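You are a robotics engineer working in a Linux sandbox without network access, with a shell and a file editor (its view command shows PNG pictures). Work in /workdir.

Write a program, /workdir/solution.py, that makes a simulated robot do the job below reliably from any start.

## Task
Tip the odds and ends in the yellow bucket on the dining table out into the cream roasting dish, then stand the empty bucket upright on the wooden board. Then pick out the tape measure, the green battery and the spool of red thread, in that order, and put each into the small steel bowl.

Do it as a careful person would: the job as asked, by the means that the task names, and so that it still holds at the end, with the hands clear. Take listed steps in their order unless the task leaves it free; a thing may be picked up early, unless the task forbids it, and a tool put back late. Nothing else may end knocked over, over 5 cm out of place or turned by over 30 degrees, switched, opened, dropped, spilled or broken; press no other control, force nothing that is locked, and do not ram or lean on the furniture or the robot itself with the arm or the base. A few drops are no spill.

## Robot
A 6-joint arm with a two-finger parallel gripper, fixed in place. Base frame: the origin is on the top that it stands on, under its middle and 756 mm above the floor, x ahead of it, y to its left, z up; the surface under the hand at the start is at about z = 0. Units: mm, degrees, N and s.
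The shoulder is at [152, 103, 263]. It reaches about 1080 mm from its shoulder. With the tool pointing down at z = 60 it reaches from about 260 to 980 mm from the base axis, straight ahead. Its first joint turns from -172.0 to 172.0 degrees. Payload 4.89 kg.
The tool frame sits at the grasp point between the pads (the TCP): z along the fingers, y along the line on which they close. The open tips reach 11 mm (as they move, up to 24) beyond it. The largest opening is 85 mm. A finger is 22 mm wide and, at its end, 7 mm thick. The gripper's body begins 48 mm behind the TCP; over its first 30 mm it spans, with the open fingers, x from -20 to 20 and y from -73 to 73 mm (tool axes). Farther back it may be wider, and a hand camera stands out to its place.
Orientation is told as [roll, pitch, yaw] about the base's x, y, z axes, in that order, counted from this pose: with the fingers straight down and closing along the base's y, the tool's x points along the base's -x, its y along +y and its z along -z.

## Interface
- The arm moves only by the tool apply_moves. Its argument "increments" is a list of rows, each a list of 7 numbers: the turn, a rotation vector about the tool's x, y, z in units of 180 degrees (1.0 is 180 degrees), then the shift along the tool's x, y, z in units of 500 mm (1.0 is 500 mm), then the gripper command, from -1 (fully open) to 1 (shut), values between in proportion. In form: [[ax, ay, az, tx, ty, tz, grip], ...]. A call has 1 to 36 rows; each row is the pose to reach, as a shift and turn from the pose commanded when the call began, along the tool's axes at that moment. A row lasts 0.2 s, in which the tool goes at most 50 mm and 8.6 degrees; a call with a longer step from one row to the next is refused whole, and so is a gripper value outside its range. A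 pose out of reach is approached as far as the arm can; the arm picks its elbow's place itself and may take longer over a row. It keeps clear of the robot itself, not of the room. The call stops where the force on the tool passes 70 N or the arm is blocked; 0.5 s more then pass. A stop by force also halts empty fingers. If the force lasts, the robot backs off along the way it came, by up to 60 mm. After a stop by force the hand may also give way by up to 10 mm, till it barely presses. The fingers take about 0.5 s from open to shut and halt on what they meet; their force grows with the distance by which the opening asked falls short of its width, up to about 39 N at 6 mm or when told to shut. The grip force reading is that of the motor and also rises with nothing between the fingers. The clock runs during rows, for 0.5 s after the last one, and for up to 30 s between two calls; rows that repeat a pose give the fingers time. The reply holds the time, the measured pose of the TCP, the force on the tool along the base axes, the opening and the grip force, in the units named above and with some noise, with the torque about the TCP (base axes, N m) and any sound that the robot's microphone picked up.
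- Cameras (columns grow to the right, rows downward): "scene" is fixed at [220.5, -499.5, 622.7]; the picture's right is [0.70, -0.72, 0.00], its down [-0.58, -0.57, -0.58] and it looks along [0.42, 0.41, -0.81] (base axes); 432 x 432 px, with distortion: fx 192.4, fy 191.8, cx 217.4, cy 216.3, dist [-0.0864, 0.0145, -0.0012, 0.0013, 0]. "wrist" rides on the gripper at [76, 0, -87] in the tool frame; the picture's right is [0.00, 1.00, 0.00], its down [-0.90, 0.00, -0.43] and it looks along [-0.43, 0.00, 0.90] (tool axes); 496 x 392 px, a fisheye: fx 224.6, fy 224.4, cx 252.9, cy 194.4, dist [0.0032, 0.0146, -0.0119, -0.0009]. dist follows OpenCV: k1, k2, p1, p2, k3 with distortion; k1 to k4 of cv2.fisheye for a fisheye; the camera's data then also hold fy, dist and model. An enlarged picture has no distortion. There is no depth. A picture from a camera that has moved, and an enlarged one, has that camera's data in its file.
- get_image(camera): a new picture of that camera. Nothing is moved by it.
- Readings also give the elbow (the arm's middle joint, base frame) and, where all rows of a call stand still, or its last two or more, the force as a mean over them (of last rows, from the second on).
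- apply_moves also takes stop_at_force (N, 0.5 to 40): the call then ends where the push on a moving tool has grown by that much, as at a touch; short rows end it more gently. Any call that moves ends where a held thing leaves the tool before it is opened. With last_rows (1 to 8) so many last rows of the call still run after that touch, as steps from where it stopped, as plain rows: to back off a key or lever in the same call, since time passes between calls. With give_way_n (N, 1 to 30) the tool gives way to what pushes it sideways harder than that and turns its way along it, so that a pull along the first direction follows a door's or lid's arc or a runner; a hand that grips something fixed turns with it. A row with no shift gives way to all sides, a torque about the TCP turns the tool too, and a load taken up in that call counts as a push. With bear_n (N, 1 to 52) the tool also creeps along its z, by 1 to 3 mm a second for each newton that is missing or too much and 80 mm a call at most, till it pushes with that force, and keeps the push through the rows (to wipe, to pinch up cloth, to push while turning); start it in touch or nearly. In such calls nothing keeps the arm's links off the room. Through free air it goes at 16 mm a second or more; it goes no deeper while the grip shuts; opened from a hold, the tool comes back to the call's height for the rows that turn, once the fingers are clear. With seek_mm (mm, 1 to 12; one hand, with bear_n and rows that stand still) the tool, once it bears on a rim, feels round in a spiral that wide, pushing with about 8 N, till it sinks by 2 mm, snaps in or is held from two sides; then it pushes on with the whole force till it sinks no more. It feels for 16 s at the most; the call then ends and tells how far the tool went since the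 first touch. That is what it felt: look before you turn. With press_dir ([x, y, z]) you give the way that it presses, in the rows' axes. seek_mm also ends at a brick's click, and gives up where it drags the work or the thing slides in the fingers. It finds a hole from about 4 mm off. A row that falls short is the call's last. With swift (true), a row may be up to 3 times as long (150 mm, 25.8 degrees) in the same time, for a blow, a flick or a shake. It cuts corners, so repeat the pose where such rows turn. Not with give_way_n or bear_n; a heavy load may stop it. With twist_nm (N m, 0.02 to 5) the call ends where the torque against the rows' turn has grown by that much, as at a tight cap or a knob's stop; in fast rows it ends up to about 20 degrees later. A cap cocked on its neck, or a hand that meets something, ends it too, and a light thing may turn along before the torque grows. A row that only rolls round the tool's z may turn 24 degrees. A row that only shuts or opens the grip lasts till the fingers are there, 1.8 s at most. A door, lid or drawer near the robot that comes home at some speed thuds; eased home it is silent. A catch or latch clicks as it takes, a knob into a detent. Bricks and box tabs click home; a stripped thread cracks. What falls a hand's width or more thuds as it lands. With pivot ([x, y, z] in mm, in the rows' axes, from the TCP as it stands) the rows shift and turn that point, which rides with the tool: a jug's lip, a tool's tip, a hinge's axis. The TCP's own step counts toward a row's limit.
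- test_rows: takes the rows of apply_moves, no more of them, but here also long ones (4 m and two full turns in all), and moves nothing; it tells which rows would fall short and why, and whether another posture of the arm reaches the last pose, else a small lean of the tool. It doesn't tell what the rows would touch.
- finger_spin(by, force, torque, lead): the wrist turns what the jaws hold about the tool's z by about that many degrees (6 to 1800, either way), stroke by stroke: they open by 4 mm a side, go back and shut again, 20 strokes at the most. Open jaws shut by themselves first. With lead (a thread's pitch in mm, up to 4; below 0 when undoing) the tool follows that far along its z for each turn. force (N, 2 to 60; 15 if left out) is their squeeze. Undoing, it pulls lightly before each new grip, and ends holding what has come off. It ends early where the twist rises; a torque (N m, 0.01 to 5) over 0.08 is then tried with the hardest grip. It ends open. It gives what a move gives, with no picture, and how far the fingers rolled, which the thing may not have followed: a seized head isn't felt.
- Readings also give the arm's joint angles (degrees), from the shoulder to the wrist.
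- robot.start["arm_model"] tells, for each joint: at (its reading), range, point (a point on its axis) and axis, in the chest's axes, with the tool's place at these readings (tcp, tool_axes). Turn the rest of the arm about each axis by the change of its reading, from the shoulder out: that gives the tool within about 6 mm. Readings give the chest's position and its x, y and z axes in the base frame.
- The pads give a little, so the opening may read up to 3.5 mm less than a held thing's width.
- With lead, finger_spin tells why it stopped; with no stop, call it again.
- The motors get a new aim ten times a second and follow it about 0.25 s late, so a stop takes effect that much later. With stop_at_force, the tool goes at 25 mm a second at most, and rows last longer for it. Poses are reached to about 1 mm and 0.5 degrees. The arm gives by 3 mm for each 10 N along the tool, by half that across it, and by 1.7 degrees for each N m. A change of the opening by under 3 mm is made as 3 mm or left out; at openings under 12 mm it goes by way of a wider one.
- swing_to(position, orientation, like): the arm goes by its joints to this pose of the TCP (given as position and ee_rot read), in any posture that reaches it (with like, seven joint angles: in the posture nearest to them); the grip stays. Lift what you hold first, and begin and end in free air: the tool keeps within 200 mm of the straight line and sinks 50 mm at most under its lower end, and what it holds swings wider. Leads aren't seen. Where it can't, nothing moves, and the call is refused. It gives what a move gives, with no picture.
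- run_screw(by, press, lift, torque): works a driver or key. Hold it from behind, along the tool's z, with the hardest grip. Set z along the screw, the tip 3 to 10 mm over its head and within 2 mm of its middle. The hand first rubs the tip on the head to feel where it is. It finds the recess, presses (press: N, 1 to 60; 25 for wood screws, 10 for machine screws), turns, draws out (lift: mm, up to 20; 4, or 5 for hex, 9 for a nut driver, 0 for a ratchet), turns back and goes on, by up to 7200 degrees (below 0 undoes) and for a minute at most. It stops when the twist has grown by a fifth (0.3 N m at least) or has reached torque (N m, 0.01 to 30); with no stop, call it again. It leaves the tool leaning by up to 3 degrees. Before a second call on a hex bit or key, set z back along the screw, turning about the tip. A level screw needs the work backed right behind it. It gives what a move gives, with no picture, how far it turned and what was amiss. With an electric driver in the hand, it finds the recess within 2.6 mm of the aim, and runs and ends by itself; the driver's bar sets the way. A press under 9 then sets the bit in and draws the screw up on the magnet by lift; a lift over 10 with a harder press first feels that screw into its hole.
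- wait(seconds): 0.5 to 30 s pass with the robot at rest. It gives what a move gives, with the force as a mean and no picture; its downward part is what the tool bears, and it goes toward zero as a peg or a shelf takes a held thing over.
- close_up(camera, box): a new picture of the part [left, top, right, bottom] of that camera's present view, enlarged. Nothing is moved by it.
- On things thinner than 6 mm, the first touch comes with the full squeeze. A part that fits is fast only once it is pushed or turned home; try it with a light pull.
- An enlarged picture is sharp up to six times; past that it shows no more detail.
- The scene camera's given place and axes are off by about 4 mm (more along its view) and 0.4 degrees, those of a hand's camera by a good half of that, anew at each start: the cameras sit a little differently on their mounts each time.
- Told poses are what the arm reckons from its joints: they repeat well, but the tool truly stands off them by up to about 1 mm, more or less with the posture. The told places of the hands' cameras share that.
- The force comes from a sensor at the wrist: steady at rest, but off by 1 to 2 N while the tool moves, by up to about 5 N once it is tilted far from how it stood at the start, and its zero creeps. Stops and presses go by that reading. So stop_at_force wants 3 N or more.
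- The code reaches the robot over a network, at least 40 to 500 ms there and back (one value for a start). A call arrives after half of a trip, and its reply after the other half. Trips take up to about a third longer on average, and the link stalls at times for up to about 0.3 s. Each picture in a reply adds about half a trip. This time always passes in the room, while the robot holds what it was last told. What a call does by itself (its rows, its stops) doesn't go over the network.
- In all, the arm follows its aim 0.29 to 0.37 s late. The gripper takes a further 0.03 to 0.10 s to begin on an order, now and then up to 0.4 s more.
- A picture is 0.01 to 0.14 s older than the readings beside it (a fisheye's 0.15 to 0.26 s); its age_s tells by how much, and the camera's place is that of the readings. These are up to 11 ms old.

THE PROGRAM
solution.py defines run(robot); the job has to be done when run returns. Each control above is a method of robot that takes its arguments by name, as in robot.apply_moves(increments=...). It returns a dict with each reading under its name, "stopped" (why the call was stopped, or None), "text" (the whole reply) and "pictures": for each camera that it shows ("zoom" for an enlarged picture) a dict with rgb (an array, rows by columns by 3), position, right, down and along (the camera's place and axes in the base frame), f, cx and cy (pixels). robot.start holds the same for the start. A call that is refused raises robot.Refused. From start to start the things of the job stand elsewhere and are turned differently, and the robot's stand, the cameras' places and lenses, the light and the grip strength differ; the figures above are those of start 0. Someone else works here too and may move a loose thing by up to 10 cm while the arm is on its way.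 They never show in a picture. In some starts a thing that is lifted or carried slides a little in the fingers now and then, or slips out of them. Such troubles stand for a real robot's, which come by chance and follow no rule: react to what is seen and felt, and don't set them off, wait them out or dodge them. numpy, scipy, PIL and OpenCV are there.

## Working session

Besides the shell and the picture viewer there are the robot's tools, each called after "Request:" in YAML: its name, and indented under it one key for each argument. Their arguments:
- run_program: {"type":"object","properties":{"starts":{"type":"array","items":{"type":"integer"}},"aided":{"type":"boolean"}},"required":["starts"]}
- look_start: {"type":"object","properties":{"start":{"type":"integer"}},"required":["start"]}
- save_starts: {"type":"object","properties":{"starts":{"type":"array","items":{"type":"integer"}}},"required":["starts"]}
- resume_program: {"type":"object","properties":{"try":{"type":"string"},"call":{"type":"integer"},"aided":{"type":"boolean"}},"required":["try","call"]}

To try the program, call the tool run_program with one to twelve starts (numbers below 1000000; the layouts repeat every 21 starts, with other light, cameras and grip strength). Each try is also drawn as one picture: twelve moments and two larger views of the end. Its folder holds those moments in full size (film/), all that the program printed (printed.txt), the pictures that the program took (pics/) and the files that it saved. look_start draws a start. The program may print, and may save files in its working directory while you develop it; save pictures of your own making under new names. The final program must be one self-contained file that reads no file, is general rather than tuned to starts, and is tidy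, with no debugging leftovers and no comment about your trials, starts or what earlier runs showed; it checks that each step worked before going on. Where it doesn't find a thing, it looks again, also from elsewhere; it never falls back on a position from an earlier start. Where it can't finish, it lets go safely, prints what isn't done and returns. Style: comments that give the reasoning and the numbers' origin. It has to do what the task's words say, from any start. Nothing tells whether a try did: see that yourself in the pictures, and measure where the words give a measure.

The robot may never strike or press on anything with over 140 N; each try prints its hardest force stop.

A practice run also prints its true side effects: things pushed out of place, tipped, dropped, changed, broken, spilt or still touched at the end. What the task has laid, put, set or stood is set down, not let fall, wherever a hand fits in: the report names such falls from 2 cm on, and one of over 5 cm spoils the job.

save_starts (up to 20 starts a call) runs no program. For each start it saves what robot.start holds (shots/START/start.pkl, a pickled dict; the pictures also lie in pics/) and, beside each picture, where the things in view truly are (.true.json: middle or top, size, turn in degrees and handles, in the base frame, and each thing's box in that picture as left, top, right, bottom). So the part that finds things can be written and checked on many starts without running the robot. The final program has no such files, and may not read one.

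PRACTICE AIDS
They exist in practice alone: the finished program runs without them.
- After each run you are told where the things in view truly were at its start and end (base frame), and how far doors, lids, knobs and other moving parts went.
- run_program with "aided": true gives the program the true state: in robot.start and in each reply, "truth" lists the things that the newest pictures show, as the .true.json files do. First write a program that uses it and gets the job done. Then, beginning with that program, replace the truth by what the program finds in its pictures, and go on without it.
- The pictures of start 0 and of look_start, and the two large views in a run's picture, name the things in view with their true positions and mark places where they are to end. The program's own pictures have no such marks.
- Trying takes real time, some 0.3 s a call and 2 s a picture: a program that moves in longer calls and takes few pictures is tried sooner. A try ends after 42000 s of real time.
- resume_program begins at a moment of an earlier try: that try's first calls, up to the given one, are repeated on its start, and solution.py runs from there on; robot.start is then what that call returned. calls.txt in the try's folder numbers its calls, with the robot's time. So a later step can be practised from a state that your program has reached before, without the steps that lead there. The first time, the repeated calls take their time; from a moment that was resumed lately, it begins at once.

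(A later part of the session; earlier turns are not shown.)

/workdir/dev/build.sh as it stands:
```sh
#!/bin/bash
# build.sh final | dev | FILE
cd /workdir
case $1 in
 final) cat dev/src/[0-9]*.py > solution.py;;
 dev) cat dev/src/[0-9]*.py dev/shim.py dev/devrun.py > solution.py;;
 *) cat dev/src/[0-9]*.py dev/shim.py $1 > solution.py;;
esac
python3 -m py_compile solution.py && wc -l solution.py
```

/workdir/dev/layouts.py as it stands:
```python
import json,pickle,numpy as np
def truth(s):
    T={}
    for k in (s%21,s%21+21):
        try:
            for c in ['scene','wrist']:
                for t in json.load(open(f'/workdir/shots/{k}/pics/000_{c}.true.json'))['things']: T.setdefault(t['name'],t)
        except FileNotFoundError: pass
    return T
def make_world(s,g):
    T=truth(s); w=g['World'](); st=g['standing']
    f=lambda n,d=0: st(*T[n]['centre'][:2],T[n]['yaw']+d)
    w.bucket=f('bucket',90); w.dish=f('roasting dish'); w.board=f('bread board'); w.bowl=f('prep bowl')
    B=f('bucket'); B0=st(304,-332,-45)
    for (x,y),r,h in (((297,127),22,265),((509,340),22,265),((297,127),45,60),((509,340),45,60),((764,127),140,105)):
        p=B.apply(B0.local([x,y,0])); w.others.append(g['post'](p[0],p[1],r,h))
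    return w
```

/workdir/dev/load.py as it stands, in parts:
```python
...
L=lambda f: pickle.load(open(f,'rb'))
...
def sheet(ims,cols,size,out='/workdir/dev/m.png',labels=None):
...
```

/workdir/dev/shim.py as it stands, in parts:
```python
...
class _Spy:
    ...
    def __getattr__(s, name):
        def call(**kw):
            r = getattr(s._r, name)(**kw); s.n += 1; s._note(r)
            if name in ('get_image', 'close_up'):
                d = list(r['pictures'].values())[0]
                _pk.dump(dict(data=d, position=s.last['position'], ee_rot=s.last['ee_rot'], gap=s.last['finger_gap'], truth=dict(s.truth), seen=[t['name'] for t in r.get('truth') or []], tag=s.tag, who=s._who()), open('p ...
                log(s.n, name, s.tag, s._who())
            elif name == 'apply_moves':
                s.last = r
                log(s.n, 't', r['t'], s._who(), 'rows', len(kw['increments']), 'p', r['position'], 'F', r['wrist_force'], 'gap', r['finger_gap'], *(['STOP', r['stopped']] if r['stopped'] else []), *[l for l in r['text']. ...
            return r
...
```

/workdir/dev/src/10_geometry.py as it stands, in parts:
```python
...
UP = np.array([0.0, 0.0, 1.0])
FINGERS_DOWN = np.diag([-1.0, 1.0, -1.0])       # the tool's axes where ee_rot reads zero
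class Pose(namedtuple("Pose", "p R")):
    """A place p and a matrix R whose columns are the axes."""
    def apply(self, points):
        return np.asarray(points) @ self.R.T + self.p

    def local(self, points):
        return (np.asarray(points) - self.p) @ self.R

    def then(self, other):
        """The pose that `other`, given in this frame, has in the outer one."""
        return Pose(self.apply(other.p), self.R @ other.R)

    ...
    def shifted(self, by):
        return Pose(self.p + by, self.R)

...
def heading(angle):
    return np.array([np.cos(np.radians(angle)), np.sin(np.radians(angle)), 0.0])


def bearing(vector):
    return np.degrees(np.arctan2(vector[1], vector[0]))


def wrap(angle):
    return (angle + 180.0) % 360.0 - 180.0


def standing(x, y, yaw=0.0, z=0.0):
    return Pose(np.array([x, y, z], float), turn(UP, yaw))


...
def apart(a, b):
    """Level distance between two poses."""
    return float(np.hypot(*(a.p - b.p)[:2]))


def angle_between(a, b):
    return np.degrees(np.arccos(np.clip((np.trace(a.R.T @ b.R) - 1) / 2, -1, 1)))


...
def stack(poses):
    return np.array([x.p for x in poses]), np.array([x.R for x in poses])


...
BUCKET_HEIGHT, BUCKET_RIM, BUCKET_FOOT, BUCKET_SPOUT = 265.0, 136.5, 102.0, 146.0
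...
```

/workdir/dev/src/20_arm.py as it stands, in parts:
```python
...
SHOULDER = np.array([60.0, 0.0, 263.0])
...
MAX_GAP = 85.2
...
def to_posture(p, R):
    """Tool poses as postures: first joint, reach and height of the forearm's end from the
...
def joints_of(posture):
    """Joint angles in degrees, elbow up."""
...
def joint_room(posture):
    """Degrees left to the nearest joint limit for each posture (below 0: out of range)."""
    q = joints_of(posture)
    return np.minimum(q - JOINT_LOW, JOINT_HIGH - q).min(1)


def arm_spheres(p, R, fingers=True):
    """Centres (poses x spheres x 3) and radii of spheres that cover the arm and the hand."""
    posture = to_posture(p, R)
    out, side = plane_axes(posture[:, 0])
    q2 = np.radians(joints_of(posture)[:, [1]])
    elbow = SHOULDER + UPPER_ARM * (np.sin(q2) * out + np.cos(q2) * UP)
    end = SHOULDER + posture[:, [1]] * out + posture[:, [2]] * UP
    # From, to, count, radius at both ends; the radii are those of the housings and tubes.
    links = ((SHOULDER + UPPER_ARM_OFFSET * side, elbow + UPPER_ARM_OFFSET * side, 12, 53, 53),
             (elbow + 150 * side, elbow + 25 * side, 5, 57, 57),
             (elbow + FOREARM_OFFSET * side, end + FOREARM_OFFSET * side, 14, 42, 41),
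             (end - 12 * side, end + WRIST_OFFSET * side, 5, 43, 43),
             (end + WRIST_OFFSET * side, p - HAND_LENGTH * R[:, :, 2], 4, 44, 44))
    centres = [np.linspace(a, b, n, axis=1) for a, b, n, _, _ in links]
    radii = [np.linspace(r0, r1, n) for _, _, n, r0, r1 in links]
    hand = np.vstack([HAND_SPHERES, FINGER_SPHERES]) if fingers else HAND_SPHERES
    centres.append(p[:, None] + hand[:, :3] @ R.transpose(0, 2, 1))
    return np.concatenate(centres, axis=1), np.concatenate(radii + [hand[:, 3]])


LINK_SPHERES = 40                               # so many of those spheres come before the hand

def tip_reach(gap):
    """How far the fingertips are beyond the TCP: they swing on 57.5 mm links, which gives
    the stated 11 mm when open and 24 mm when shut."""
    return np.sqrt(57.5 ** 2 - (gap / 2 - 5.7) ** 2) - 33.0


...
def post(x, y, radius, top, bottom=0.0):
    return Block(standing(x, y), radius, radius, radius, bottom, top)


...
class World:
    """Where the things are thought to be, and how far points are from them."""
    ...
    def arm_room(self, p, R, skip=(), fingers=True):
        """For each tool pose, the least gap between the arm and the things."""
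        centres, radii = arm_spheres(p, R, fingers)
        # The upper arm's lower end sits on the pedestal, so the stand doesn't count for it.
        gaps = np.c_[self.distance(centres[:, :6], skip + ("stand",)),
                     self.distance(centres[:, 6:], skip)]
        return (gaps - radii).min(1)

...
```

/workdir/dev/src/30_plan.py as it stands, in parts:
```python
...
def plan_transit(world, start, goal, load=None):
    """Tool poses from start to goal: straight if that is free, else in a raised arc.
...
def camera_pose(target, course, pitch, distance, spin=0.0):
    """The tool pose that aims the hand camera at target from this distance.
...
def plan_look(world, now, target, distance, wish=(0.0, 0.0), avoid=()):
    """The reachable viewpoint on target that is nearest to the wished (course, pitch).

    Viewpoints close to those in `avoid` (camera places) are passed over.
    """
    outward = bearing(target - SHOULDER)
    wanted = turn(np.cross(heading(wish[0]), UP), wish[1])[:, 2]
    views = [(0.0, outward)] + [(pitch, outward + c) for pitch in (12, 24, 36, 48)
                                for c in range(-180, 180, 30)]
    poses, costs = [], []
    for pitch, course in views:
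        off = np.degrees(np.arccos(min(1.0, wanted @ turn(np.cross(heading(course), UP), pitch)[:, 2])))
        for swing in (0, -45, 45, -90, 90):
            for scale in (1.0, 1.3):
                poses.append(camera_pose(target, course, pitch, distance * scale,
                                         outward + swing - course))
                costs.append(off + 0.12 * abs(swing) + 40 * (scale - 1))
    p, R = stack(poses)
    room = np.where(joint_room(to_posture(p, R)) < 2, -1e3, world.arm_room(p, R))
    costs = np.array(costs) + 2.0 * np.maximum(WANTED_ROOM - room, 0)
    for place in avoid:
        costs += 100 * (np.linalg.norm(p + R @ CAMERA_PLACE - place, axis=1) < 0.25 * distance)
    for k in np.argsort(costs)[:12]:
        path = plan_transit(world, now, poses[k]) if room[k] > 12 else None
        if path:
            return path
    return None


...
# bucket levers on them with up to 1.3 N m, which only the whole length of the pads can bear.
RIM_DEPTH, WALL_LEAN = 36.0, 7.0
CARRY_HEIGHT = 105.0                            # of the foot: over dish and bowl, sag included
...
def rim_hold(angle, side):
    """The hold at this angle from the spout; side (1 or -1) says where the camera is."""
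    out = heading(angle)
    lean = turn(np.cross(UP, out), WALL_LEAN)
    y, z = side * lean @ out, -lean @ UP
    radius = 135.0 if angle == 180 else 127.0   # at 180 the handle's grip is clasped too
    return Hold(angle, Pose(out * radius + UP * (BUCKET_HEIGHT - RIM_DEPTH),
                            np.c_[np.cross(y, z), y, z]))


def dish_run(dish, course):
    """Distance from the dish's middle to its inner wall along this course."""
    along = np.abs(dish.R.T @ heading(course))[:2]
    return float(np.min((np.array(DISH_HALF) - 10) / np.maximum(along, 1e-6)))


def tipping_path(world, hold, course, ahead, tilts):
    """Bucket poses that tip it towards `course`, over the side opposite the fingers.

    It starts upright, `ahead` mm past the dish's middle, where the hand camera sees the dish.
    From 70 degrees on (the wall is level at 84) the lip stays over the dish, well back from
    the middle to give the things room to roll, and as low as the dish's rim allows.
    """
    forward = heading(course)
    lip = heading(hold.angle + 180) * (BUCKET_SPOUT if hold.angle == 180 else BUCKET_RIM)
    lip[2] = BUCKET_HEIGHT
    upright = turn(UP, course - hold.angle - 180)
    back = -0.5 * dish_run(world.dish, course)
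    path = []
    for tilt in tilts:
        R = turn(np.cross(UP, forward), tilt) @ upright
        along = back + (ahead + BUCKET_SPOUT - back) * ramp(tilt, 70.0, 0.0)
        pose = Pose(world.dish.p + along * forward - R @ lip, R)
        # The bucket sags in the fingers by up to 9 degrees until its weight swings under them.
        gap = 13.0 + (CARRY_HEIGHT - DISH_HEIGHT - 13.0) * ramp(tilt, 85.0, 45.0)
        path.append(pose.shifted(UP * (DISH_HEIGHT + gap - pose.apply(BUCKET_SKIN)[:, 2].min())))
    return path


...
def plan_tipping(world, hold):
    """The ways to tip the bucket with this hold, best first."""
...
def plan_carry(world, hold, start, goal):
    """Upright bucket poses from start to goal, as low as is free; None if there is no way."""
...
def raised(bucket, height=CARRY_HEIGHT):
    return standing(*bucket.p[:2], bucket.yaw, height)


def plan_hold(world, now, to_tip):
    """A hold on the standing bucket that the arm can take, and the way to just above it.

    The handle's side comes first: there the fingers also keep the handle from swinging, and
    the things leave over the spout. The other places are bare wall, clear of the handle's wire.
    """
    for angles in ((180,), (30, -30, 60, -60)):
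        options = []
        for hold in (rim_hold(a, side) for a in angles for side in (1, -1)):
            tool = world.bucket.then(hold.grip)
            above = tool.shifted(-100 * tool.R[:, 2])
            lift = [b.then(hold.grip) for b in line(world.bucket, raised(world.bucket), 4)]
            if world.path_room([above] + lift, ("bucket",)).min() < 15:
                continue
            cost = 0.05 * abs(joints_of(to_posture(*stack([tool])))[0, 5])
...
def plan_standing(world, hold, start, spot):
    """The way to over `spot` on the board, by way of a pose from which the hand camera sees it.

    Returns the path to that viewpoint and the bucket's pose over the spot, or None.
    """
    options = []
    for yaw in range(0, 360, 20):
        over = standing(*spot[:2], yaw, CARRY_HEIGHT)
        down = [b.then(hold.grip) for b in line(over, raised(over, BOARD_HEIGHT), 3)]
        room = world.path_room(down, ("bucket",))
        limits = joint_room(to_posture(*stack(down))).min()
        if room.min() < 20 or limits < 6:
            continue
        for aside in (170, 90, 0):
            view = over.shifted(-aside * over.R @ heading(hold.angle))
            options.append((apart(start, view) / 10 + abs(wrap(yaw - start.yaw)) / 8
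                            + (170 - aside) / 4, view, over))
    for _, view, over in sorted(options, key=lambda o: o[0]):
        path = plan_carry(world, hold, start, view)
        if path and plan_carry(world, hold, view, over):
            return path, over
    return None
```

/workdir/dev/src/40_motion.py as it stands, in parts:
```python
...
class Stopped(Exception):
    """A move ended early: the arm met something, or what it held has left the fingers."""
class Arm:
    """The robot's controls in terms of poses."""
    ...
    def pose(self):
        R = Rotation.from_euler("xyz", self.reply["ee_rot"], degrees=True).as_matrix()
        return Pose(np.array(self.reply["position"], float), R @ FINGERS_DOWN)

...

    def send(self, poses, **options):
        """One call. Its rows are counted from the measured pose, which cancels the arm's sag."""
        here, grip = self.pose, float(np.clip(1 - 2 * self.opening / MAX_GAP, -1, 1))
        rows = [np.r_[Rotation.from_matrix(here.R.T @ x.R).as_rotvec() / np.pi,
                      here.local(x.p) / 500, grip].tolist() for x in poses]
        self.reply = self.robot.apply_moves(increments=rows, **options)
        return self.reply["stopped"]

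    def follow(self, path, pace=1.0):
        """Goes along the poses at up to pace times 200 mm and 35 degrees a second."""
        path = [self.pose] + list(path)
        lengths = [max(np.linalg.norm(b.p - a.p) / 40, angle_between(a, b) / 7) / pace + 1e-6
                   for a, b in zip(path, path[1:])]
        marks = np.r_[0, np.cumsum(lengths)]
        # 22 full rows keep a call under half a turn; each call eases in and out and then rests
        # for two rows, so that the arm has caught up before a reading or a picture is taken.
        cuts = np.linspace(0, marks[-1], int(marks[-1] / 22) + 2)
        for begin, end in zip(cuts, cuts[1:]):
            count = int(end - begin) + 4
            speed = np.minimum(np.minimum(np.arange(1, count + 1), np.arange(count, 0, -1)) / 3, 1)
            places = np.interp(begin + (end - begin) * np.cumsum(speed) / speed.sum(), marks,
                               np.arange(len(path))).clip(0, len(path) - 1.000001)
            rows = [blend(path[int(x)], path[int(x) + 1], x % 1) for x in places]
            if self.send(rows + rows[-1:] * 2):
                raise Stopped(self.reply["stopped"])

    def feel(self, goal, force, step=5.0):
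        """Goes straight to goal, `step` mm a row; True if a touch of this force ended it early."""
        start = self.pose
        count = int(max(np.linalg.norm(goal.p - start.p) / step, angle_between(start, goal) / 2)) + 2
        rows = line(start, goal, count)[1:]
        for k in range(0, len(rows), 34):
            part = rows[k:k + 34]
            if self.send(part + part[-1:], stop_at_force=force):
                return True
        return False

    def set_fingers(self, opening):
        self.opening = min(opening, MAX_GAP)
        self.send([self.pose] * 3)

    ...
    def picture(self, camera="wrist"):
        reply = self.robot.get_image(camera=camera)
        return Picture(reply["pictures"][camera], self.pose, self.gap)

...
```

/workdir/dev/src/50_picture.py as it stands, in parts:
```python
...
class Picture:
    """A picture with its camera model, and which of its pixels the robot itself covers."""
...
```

```bash
cd /workdir && cat > dev/t2.py <<'E'
exec(open('/workdir/dev/load.py').read())
ims=[];lab=[]
for s,tags in ((22,('gripped','lifted','hover','tipped','emptied','over')),(23,('gripped','lifted','hover','tipped','emptied','over')),(34,('gripped','lifted','hover','tipped')),(27,('hover','tipped'))):
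    for f in sorted(glob.glob(f'runs/010_start{s}/p*.pkl')):
        d=L(f)
        if d['tag'] in tags: ims.append(d['data']['rgb']); b=d['truth']['bucket']; lab.append(f"{s} {d['tag']} t{b['tilt']} h{d['truth']['bucket handle']['now']}")
sheet(ims,6,250,labels=lab)
E
python3 dev/t2.py
```

```text
(no output)
```

View /workdir/dev/m.png

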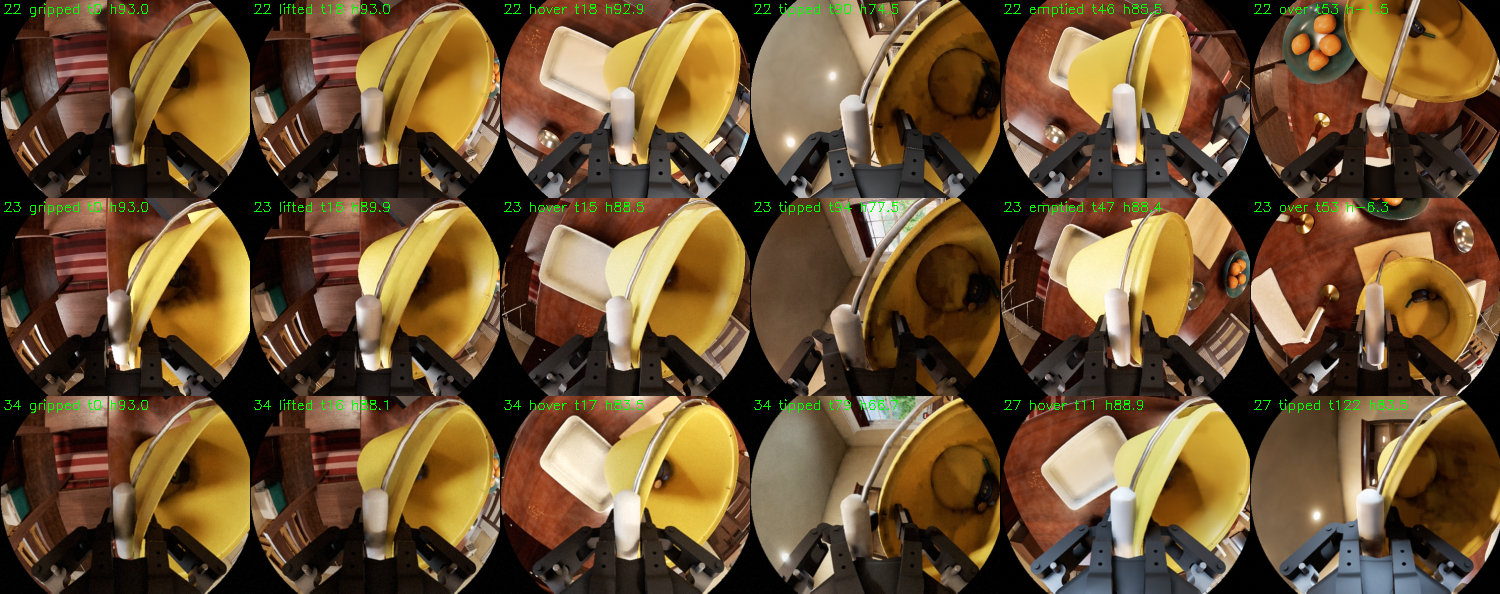

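```bash
cd /workdir && cat > dev/t2.py <<'E'
exec(open('/workdir/dev/load.py').read())
def P(d): return Pose(np.array(d['position']),Rotation.from_euler('xyz',d['ee_rot'],degrees=True).as_matrix()@FINGERS_DOWN)
for s in (22,23,24,26,27,28,29,30,31,32,34):
    for f in sorted(glob.glob(f'runs/010_start{s}/p*.pkl')):
        d=L(f)
        if d['tag']=='lifted': t0=d['truth']['bucket']['tilt']
        if d['tag']=='tipped': print(s,'sag',t0,joints_of(to_posture(*stack([P(d)]))).round()[0],d['truth']['bucket']['tilt'],d['gap'])
E
python3 dev/t2.py; tail -4 runs/010_start34/calls.txt | cut -c1-400; ls runs/010_start34/film
```

```text
22 sag 18 [-60.  64.  80. 270.  50. -65.] 90 49.7
23 sag 15 [ -41.   68.   62.  265.  145. -129.] 94 48.8
24 sag 1 [ 15.  57.  65.  -2. 125. 111.] 116 16.4
26 sag 11 [ -41.   77.   45.  262.  143. -133.] 125 23.5
27 sag 11 [-49.  57.  97. 268.  89. -90.] 122 22.3
28 sag 12 [-70.  62.  70. 269.  26. -47.] 116 23.5
29 sag 12 [-66.  63.  78. 266.  46. -64.] 122 23.2
30 sag 9 [ -35.   74.   54.  260.  137. -124.] 125 24.0
31 sag 9 [ -38.   68.   58.  260.  150. -130.] 118 24.0
32 sag 12 [-66.  75.  43. 270.  28. -32.] 122 23.9
34 sag 16 [ -25.   61.   76.  264.  148. -123.] 79 46.7
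23 61.4 s apply_moves
24 63.4 s apply_moves
25 63.8 s get_image
26 66.0 s apply_moves
00_0s.png
01_6s.png
02_15s.png
03_22s.png
04_28s.png
05_33s.png
06_33s.png
07_39s.png
08_46s.png
09_52s.png
10_61s.png
11_66s.png
```

View /workdir/runs/010_start34/film.png

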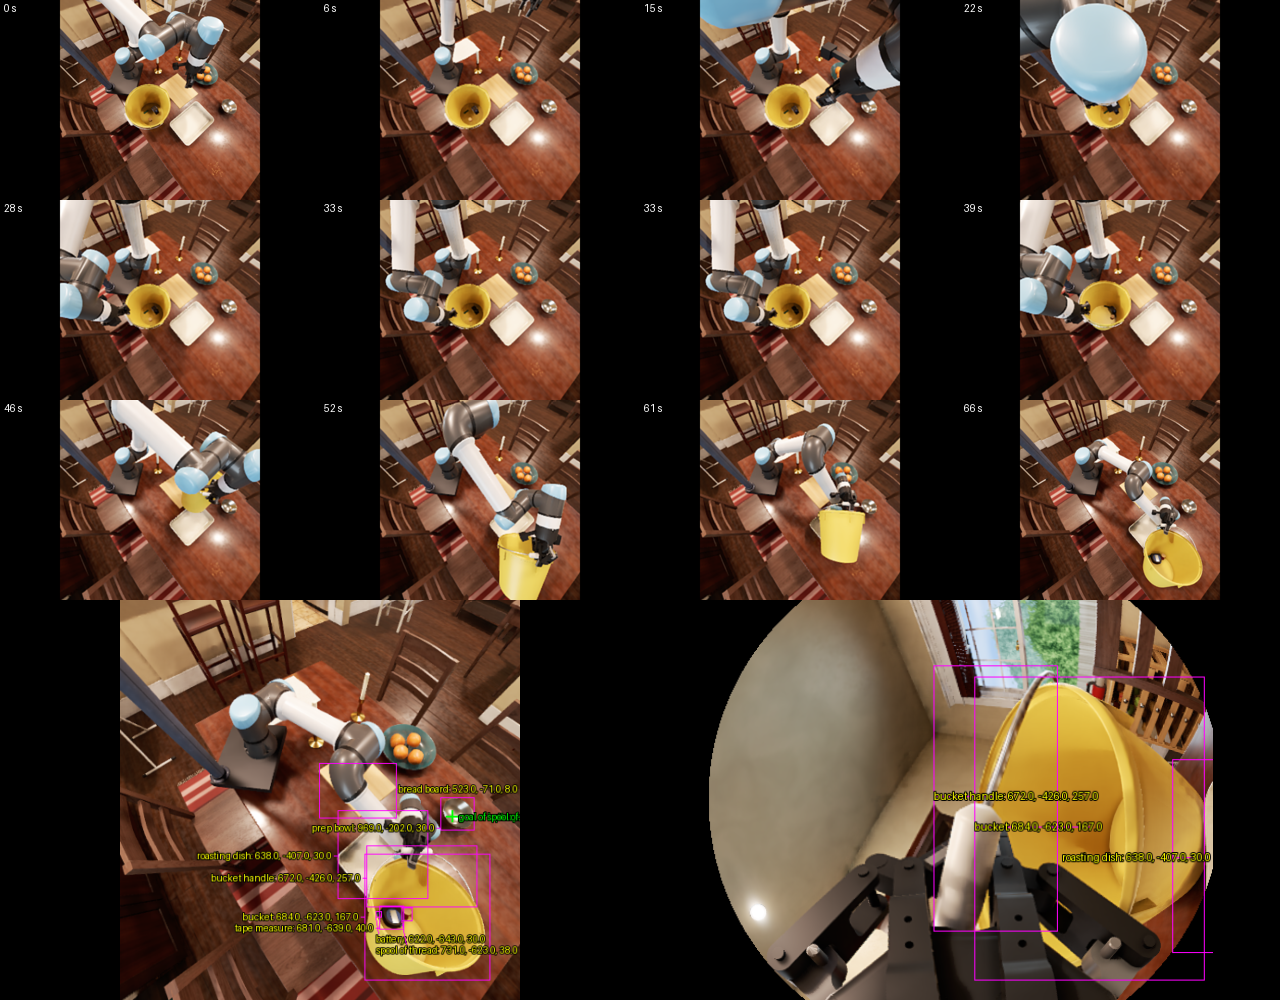

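```bash
cd /workdir && cat > dev/x.py <<'E'
def run(robot):
    robot=_Spy(robot); arm=Arm(robot); w=World(); arm.opening=0
    w.dish=standing(643,-371,-44)
    hold=min((rim_hold(180,s) for s in (1,-1)),key=lambda h: angle_between(arm.pose,tipping_path(w,h,91.,240,[70])[0].then(h.grip)))
    T=lambda t: [b.then(hold.grip) for b in tipping_path(w,hold,91.,240,t)]
    def rows(poses):
        here=arm.pose
        return [np.r_[Rotation.from_matrix(here.R.T @ x.R).as_rotvec() / np.pi, here.local(x.p) / 500, 1].tolist() for x in poses]
    r=robot.test_rows(increments=rows(T(np.linspace(70,130,21)))); print({k:v for k,v in r.items() if k!='pictures'})
    arm.follow(T(np.linspace(70,118,12)),0.25); print(arm.reply['text'][:300], arm.reply['joint angles'], T([118])[0].p, angle_between(arm.pose,T([118])[0]))
    arm.send([arm.pose]*5); print(arm.reply['joint angles'],arm.reply['text'][:150])
    r=robot.test_rows(increments=rows([arm.pose]+T(np.linspace(117,70,16)))); print(r['text'])
E
dev/build.sh dev/x.py
```

```text
767 solution.py
```

Request:
resume_program:
  try: "runs/010_start34"
  call: 22
  aided: true

```text
start 34: the program ran to its end; ended at 72 s after 5 calls; force stops 0; side effects: bucket tipped; bucket is still touched; bucket/bail is still touched; picture: runs/011_start34/film.png
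truly, at the start (base frame, mm): bucket middle [304.0, -332.0, 133.0], turned -45.0 degrees; roasting dish middle [643.0, -371.0, 30.0], turned -44.0 degrees; bread board middle [523.0, -71.0, 8.0], turned 45.0 degrees; tape measure middle [332.0, -304.0, 37.0], turned -45.0 degrees; prep bowl middle [969.0, -202.0, 30.0], turned -132.0 degrees; battery middle [255.0, -325.0, 11.0], turned -45.0 degrees; spool of thread middle [304.0, -389.0, 24.0], turned -45.0 degrees; bucket handle middle [210.0, -426.0, 238.0], turned to 93.0 degrees (shut 93.0, open -93.0); table candle middle [297.0, 127.0, 185.0], turned -45.0 degrees
truly, at the end (base frame, mm): bucket middle [645.0, -477.0, 182.0], turned 1.0 degrees; roasting dish middle [643.0, -371.0, 30.0], turned -44.0 degrees; bread board middle [523.0, -71.0, 8.0], turned 45.0 degrees; tape measure middle [649.0, -553.0, 86.0], turned 2.0 degrees; prep bowl middle [969.0, -202.0, 30.0], turned -132.0 degrees; battery middle [590.0, -585.0, 91.0], turned -107.0 degrees; spool of thread middle [698.0, -569.0, 94.0], turned -1.0 degrees; bucket handle middle [643.0, -322.0, 327.0], turned to 60.3 degrees (shut 93.0, open -93.0)
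truly, parts that move: bucket handle turns from 93 (shut) to -93 (open) degrees: 93 at the start, 60.3 to 93 on the way, 60.3 at the end
{'stopped': None, 'text': "would fall short: row 17, 18, 19, 20, 21 (row 17: the arm would meet the robot's body; short by 11.0 mm and 2.0 degrees; another posture of the arm reaches the last pose)", 'would fall short': "row 17, 18, 19, 20, 21 (row 17: the arm would meet the robot's body; short by 11.0 mm and 2.0 degrees; another posture of the arm reaches the last pose)", 'truth': [{'name': 'bucket', 'centre': [646.0, -555.0, 192.0], 'size': [280.0, 276.0, 265.0], 'yaw': 1.0, 'tilt': 76, 'foot_top_z': [25.0, 359.0]}, {'name': 'roasting dish', 'centre': [643.0, -371.0, 30.0], 'size': [220.0, 320.0, 60.0], 'yaw': -44.0, 'tilt': 0, 'foot_top_z': [0.0, 60.0]}, {'name': 'bread board', 'centre': [523.0, -71.0, 8.0], 'size': [240.0, 300.0, 16.0], 'yaw': 45.0, 'tilt': 0, 'foot_top_z': [0.0, 16.0]}, {'name': 'tape measure', 'centre': [649.0, -624.0, 91.0], 'size': [72.0, 32.0, 67.0], 'yaw': 1.0, 'tilt': 86, 'foot_top_z': [72.0, 109.0]}, {'name': 'prep bowl', 'centre': [969.0, -202.0, 30.0], 'size': [140.0, 133.0, 61.0], 'yaw': -132.0, 'tilt': 0, 'foot_top_z': [0.0, 61.0]}, {'name': 'battery', 'centre': [590.0, -657.0, 95.0], 'size': [14.0, 49.0, 14.0], 'yaw': -109.0, 'tilt': 56, 'foot_top_z': [72.0, 118.0]}, {'name': 'spool of thread', 'centre': [698.0, -640.0, 98.0], 'size': [30.0, 30.0, 40.0], 'yaw': 2.0, 'tilt': 83, 'foot_top_z': [78.0, 117.0]}, {'name': 'bucket handle', 'centre': [644.0, -435.0, 353.0], 'handles': [[644.0, -434.0, 366.0]], 'moves': 'turns', 'axis': [1.0, 0.03, -0.01], 'pivot': [643.0, -446.0, 220.0], 'now': 71.2, 'shut_open': [93.0, -93.0]}]}
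t: 69.4
position: [642.1, -346.2, 339.8]
ee_rot: [-109.7, -0.1, 0.9]
wrist_force: [3.6, 2.1, -3.7]
wrist_torque: [1.39, -0.24, -0.47]
finger_gap: 29.3
grip_force: 15.3
joint angles: [-24.7, 61.1, 0.0, 75.9, 266.8, 148.1, -125.1]
elbow: [400.9, -149.2, 468.1]
out of reach, approached as far as the ar [-24.7, 61.1, 0.0, 75.9, 266.8, 148.1, -125.1] [ 642.48646787 -341.57976385  338.00924985] 1.3075825964914654
[-24.7, 61.1, 0.0, 76.0, 266.8, 148.1, -125.0] t: 71.3
position: [642.1, -346.3, 339.8]
ee_rot: [-109.7, -0.1, 0.9]
wrist_force: [4.1, 2.0, -3.3]
mean force: [3.84, 2.07, -3.48]
wrist_torque: [1.4,
every row is in reach
```

```bash
cd /workdir
python3 - <<'E'
p='/workdir/dev/src/20_arm.py'; s=open(p).read()
s=s.replace('''def tip_reach(gap):''','''def can_take(p, R, spare=0.0):
    """For each tool pose, whether the joints reach it with `spare` degrees left and the hand
    keeps off the arm. Short of that the controller may swing the arm into another posture."""
    centres, radii = arm_spheres(p, R)
    links, hand = slice(0, LINK_SPHERES - 9), slice(LINK_SPHERES + 1, None)
    gaps = (np.linalg.norm(centres[:, links, None] - centres[:, None, hand], axis=-1)
            - radii[links, None] - radii[hand])
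    return (joint_room(to_posture(p, R)) > spare) & (gaps.min((1, 2)) > 4)


def tip_reach(gap):''')
s=s.replace('''        posture = to_posture(p, R)
        room = np.where(joint_room(posture) < 0, -1e3, self.arm_room(p, R, skip, fingers))
        jumps = np.abs(np.diff(posture[:, [0, 3, 5]], axis=0)).max(1, initial=0) > np.pi / 2''','''        room = np.where(can_take(p, R), self.arm_room(p, R, skip, fingers), -1e3)
        jumps = np.abs(np.diff(to_posture(p, R)[:, [0, 3, 5]], axis=0)).max(1, initial=0) > np.pi / 2''')
open(p,'w').write(s)
p='/workdir/dev/src/30_plan.py'; s=open(p).read()
s=s.replace("np.where(joint_room(to_posture(p, R)) < 2, -1e3, world.arm_room(p, R))","np.where(can_take(p, R, 2), world.arm_room(p, R), -1e3)")
s=s.replace('''        limits = joint_room(to_posture(*stack(down))).min()
        if room.min() < 20 or limits < 6:''','''        if room.min() < 20 or not can_take(*stack(down), 6).all():''')
s=s.replace("RIM_DEPTH, WALL_LEAN = 36.0, 7.0","RIM_DEPTH, WALL_LEAN = 44.0, 6.5")
s=s.replace("    radius = 135.0 if angle == 180 else 127.0   # at 180 the handle's grip is clasped too\n","").replace("out * radius + UP","out * 125.0 + UP")
s=s.replace("for angles in ((180,), (30, -30, 60, -60)):","for angles in ((35, -35), (60, -60)):")
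s=s.replace("(BUCKET_SPOUT if hold.angle == 180 else BUCKET_RIM)","BUCKET_RIM")
open(p,'w').write(s)
p='/workdir/dev/src/40_motion.py'; s=open(p).read()
a=s.index('    def send('); b=s.index('    def follow(')
s=s[:a]+'''    def rows(self, poses):
        """Rows are counted from the measured pose, which cancels the arm's sag under a load."""
        here, grip = self.pose, float(np.clip(1 - 2 * self.opening / MAX_GAP, -1, 1))
        return [np.r_[Rotation.from_matrix(here.R.T @ x.R).as_rotvec() / np.pi,
                      here.local(x.p) / 500, grip].tolist() for x in poses]

    def send(self, poses, **options):
        self.reply = self.robot.apply_moves(increments=self.rows(poses), **options)
        return self.reply["stopped"]

    def check(self, poses):
        """Rows that fall short may send the arm into another posture, blind to the room."""
        verdict = self.robot.test_rows(increments=self.rows(poses))["text"]
        if "would fall short" in verdict:
            raise Stopped(verdict)

'''+s[b:]
s=s.replace('''            if self.send(rows + rows[-1:] * 2):''','''            self.check(rows)
            if self.send(rows + rows[-1:] * 2):''')
s=s.replace('''            part = rows[k:k + 34]
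''','''            part = rows[k:k + 34]
            self.check(part)
''')
open(p,'w').write(s)
p='/workdir/dev/shim.py'; s=open(p).read()
s=s.replace("'gap', r['finger_gap'],","'gap', r['finger_gap'], r['grip_force'],")
open(p,'w').write(s)
E
cat > dev/t.py <<'E'
exec(open('/workdir/dev/load.py').read())
import layouts
for s in range(21):
    w=layouts.make_world(s,globals()); t=time.time()
    now=camera_pose([500,-250,0],-30,0,630)
    try:
        look=plan_look(w,now,w.bucket.p+[0,0,265],300)
        hold,path=plan_hold(w,look[-1],True)
        for way in plan_tipping(w,hold):
            hov=tipping_path(w,hold,way.course,way.ahead,[0])[0]
            c=plan_carry(w,hold,raised(w.bucket),hov)
            if c: break
        st=plan_standing(w,hold,hov,w.board.p)
        q=joints_of(to_posture(*stack([b.then(hold.grip) for b in (w.bucket,hov,tipping_path(w,hold,way.course,way.ahead,[way.limit])[0])]))).round().astype(int)
        print(s,hold.angle,'cost %.0f rel %.0f run %.0f ahead %d lim %d'%(way.cost,wrap(way.course-bearing(w.dish.p-SHOULDER)),dish_run(w.dish,way.course),way.ahead,way.limit),'z',max(b.p[2] for b in c),'st',round(apart(st[0][-1],st[1])),max(b.p[2] for b in st[0]),q[:2,5],q[2,3:],'%.1fs'%(time.time()-t))
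    except Exception as e: print(s,'FAIL',repr(e))
E
python3 dev/t.py
```

```text
0 -35 cost 6 rel -156 run 141 ahead 240 lim 118 z 105.0 st 170 105.0 [27 51] [266  46 113] 4.0s
1 -35 cost 6 rel -143 run 141 ahead 240 lim 121 z 105.0 st 170 105.0 [33 38] [269  36 130] 3.9s
2 -35 cost -0 rel 123 run 173 ahead 240 lim 115 z 105.0 st 170 105.0 [ 26 142] [255 146  60] 3.8s
3 35 cost 7 rel 44 run 141 ahead 240 lim 115 z 105.0 st 170 105.0 [-4 38] [  8 129 106] 3.3s
4 -35 cost 6 rel -149 run 141 ahead 240 lim 121 z 105.0 st 170 105.0 [32 45] [269  41 122] 4.0s
5 -35 cost 7 rel 123 run 173 ahead 240 lim 124 z 105.0 st 170 105.0 [ 27 143] [260 142  48] 4.1s
6 -35 cost 3 rel -174 run 155 ahead 240 lim 118 z 105.0 st 170 105.0 [32 72] [266  69  99] 4.0s
7 -35 cost -1 rel -136 run 173 ahead 240 lim 115 z 105.0 st 170 105.0 [27 29] [267  27 132] 4.0s
8 -35 cost 6 rel -139 run 141 ahead 240 lim 118 z 105.0 st 170 105.0 [32 34] [266  31 131] 4.0s
9 -35 cost 11 rel 160 run 115 ahead 240 lim 124 z 105.0 st 170 105.0 [ 27 102] [267 104  83] 4.2s
10 -35 cost 11 rel 119 run 173 ahead 240 lim 112 z 105.0 st 170 105.0 [ 32 146] [251 150  61] 4.0s
11 -35 cost -2 rel -132 run 173 ahead 240 lim 121 z 105.0 st 170 105.0 [32 26] [267  29 145] 4.1s
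12 -35 cost -2 rel -151 run 173 ahead 240 lim 118 z 105.0 st 170 105.0 [33 45] [267  41 117] 4.1s
13 -35 cost 13 rel -147 run 141 ahead 240 lim 112 z 105.0 st 170 105.0 [27 39] [268  32 116] 3.9s
14 -35 cost 2 rel 128 run 173 ahead 240 lim 121 z 105.0 st 170 105.0 [ 32 137] [263 140  58] 4.0s
15 -35 cost -2 rel -138 run 173 ahead 240 lim 118 z 105.0 st 170 105.0 [32 32] [266  31 132] 4.1s
16 -35 cost 5 rel -137 run 141 ahead 240 lim 124 z 105.0 st 170 105.0 [33 33] [264  35 139] 4.3s
17 -35 cost -3 rel -143 run 173 ahead 240 lim 124 z 105.0 st 170 105.0 [33 38] [267  39 131] 4.2s
18 -35 cost -1 rel -136 run 173 ahead 240 lim 115 z 105.0 st 170 105.0 [33 29] [264  27 131] 3.9s
19 -35 cost 7 rel 123 run 173 ahead 240 lim 124 z 105.0 st 170 105.0 [ 27 143] [260 142  48] 3.9s
20 -35 cost -2 rel -149 run 173 ahead 240 lim 118 z 105.0 st 170 105.0 [33 44] [268  40 118] 3.8s
```

```bash
cd /workdir && cat > dev/x.py <<'E'
def run(robot):
    robot=_Spy(robot); arm=Arm(robot); w=World()
    def tp(n,d=0):
        t=robot.truth[n]; return standing(*t['centre'][:2],t['yaw']+d)
    out=[]
    def pic(tag):
        robot.tag=tag; arm.picture(); b=robot.truth['bucket']
        out.append('%s:%d/g%.0f/h%.0f'%(tag,b['tilt'],arm.gap,robot.truth.get('bucket handle',{}).get('now',0)))
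    arm.follow([arm.pose.shifted(UP*max(450-arm.pose.p[2],0))])
    arm.follow(plan_transit(w,arm.pose,camera_pose(SHOULDER*[1,1,0]+500*heading(-35),-35,0,630))); pic('s')
    w.bucket,w.dish,w.board,w.bowl=tp('bucket',90),tp('roasting dish'),tp('bread board'),tp('prep bowl')
    B=tp('bucket'); B0=standing(304,-332,-45)
    for (x,y),r,h in (((297,127),22,265),((509,340),22,265),((297,127),45,60),((509,340),45,60),((764,127),140,105)):
        p=B.apply(B0.local([x,y,0])); w.others.append(post(p[0],p[1],r,h))
    hold,path=plan_hold(w,arm.pose,True); arm.opening=50; arm.follow(path); pic('above')
    t=arm.feel(w.bucket.then(hold.grip),8)
    arm.set_fingers(0); pic('gripped'); out.append('%s G%.0f d%s'%(t,arm.reply['grip_force'],w.bucket.local(tp('bucket').p)[:2].round()))
    arm.follow([raised(w.bucket).then(hold.grip)],0.5); pic('lifted')
    def tools(path): return [b.then(hold.grip) for b in path]
    start=raised(w.bucket)
    for way in plan_tipping(w,hold):
        hov=tipping_path(w,hold,way.course,way.ahead,[0])[0]
        path=plan_carry(w,hold,start,hov)
        if path: break
    arm.follow(tools(path),0.7); pic('hover'); start=hov
    T=lambda t: tools(tipping_path(w,hold,way.course,way.ahead,t))
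    arm.follow(T(np.linspace(0,70,8)),0.7); pic('t70')
    for a,b in ((70,90),(90,100),(100,108),(108,way.limit)):
        arm.follow(T(np.linspace(a,b,5)),0.25); pic('t%d'%b)
    arm.follow(T(np.linspace(way.limit,70,12)),0.6); arm.follow(T(np.linspace(70,0,8)),0.8); pic('emptied')
    print(' '.join(out))
E
dev/build.sh dev/x.py
```

```text
803 solution.py
```

Request:
run_program:
  starts: [34,22]
  aided: true

```text
start 34: the program ran to its end; ended at 67 s after 38 calls; force stops 0; side effects: bucket is still touched; picture: runs/012_start34/film.png
truly, at the start (base frame, mm): bucket middle [304.0, -332.0, 133.0], turned -45.0 degrees; roasting dish middle [643.0, -371.0, 30.0], turned -44.0 degrees; bread board middle [523.0, -71.0, 8.0], turned 45.0 degrees; tape measure middle [332.0, -304.0, 37.0], turned -45.0 degrees; prep bowl middle [969.0, -202.0, 30.0], turned -132.0 degrees; battery middle [255.0, -325.0, 11.0], turned -45.0 degrees; spool of thread middle [304.0, -389.0, 24.0], turned -45.0 degrees; bucket handle middle [210.0, -426.0, 238.0], turned to 93.0 degrees (shut 93.0, open -93.0); table candle middle [297.0, 127.0, 185.0], turned -45.0 degrees
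truly, at the end (base frame, mm): bucket middle [399.0, -383.0, 212.0], turned -50.0 degrees; roasting dish middle [643.0, -371.0, 30.0], turned -44.0 degrees; bread board middle [523.0, -71.0, 8.0], turned 45.0 degrees; tape measure middle [629.0, -379.0, 21.0], turned -89.0 degrees; prep bowl middle [969.0, -202.0, 30.0], turned -132.0 degrees; battery middle [676.0, -452.0, 12.0], turned -73.0 degrees; spool of thread middle [698.0, -275.0, 20.0], turned 84.0 degrees; bucket handle middle [289.0, -474.0, 304.0], turned to 93.0 degrees (shut 93.0, open -93.0)
truly, parts that move: bucket handle turns from 93 (shut) to -93 (open) degrees: 93 at the start, 71.5 to 93 on the way, 93 at the end
s:0/g85/h93 above:0/g50/h93 gripped:0/g14/h93 False G26 d[-11.  -4.] lifted:4/g15/h93 hover:3/g15/h93 t70:71/g7/h93 t90:91/g7/h92 t100:101/g7/h87 t108:109/g7/h76 t112:113/g7/h72 emptied:6/g7/h93

start 22: the program ran to its end; ended at 67 s after 38 calls; force stops 0; side effects: bucket is still touched; picture: runs/012_start22/film.png
truly, at the start (base frame, mm): bucket middle [340.0, -297.0, 133.0], turned -45.0 degrees; roasting dish middle [706.0, -469.0, 30.0], turned -134.0 degrees; bread board middle [559.0, -35.0, 8.0], turned 45.0 degrees; tape measure middle [368.0, -269.0, 37.0], turned -45.0 degrees; prep bowl middle [1030.0, -232.0, 30.0], turned 114.0 degrees; battery middle [290.0, -289.0, 11.0], turned -45.0 degrees; spool of thread middle [340.0, -353.0, 24.0], turned -45.0 degrees; bucket handle middle [246.0, -391.0, 238.0], turned to 93.0 degrees (shut 93.0, open -93.0)
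truly, at the end (base frame, mm): bucket middle [451.0, -482.0, 236.0], turned -49.0 degrees; roasting dish middle [706.0, -469.0, 30.0], turned -134.0 degrees; bread board middle [559.0, -35.0, 8.0], turned 45.0 degrees; tape measure middle [636.0, -475.0, 21.0], turned 115.0 degrees; prep bowl middle [1030.0, -232.0, 30.0], turned 114.0 degrees; battery middle [618.0, -418.0, 12.0], turned 174.0 degrees; spool of thread middle [684.0, -450.0, 20.0], turned 4.0 degrees; bucket handle middle [349.0, -569.0, 339.0], turned to 93.0 degrees (shut 93.0, open -93.0)
truly, parts that move: bucket handle turns from 93 (shut) to -93 (open) degrees: 93 at the start, 70.8 to 93 on the way, 93 at the end
s:0/g85/h93 above:0/g50/h93 gripped:0/g14/h93 False G27 d[-12.  -4.] lifted:2/g14/h93 hover:2/g14/h93 t70:70/g14/h93 t90:83/g15/h93 t100:93/g15/h93 t108:102/g15/h85 t121:114/g15/h71 emptied:1/g14/h93
```

```bash
cd /workdir && cat >> dev/load.py <<'E'
def pose_in(d): return Pose(np.array(d['position'],float),Rotation.from_euler('xyz',d['ee_rot'],degrees=True).as_matrix()@FINGERS_DOWN)
def pic_of(d): return Picture(d['data'],pose_in(d),d['gap'])
def pkls(pat,tags=None):
    for f in sorted(glob.glob('/workdir/runs/'+pat+'/p[0-9]*.pkl')):
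        d=L(f); d['name']=f.split('/')[-2].split('start')[1]+':'+f.split('/')[-1][1:4]
        if tags is None or d['tag'] in tags: yield d
E
cat > dev/t2.py <<'E'
exec(open('/workdir/dev/load.py').read())
ims=[];lab=[]
for s in (34,22):
    o=[]
    for d in pkls(f'012_start{s}'):
        if d['tag'] in ('s','above'): continue
        o.append(d['tag']+str(pose_in(d).local(d['truth']['bucket']['centre']).round().astype(int)))
        if d['tag'] in ('gripped','t70','t108'): ims.append(d['data']['rgb']); lab.append(d['name']+d['tag'])
    print(*o)
sheet(ims,3,400,labels=lab)
E
python3 dev/t2.py
```

```text
gripped[ -10 -120  103] lifted[ -10 -116  110] hover[ -10 -116  111] t70[  -6 -116  120] t90[  -5 -117  119] t100[  -5 -116  119] t108[  -5 -116  120] t112[  -6 -116  120] emptied[  -5 -106  128]
gripped[ -10 -121  103] lifted[ -10 -118  107] hover[ -10 -117  108] t70[ -10 -121  106] t90[ -10 -131   89] t100[ -10 -131   89] t108[  -9 -130   89] t121[  -9 -131   89] emptied[ -10 -118  107]
```

View /workdir/dev/m.png

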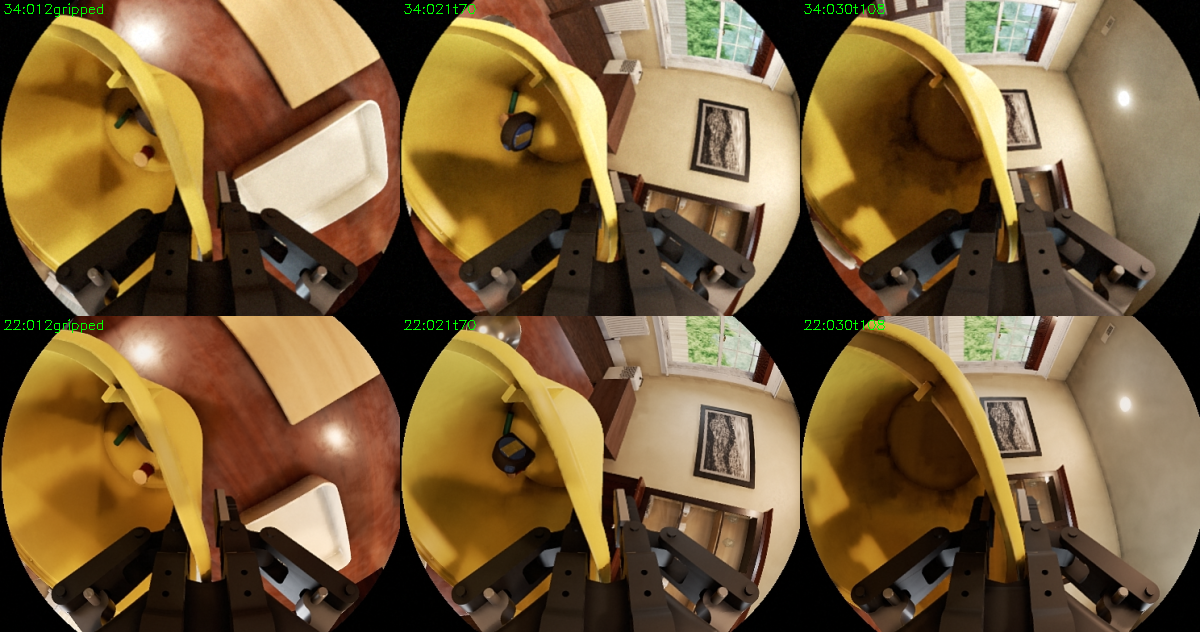

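```bash
cd /workdir
cat > dev/t2.py <<'E'
exec(open('/workdir/dev/load.py').read())
for s in (34,22): print([(d['tag'],d['truth']['tape measure']['centre'][2],d['truth']['spool of thread']['centre'][2]) for d in pkls(f'012_start{s}') if d['tag'][0]=='t'])
ims=[];lab=[]
for d in pkls('0[01][90]_*',('dish',)):
    if 'model' not in d['data'] and d['name'][:2] not in ('22','23'): ims.append(d['data']['rgb']); lab.append(d['name'])
sheet(ims,4,375,labels=lab)
E
python3 dev/t2.py
```

```text
[('t70', 123.0, 98.0), ('t90', 120.0, 129.0), ('t100', 21.0, 20.0), ('t108', 21.0, 20.0), ('t112', 21.0, 20.0)]
[('t70', 123.0, 114.0), ('t90', 121.0, 115.0), ('t100', 152.0, 146.0), ('t108', 21.0, 20.0), ('t121', 21.0, 20.0)]
```

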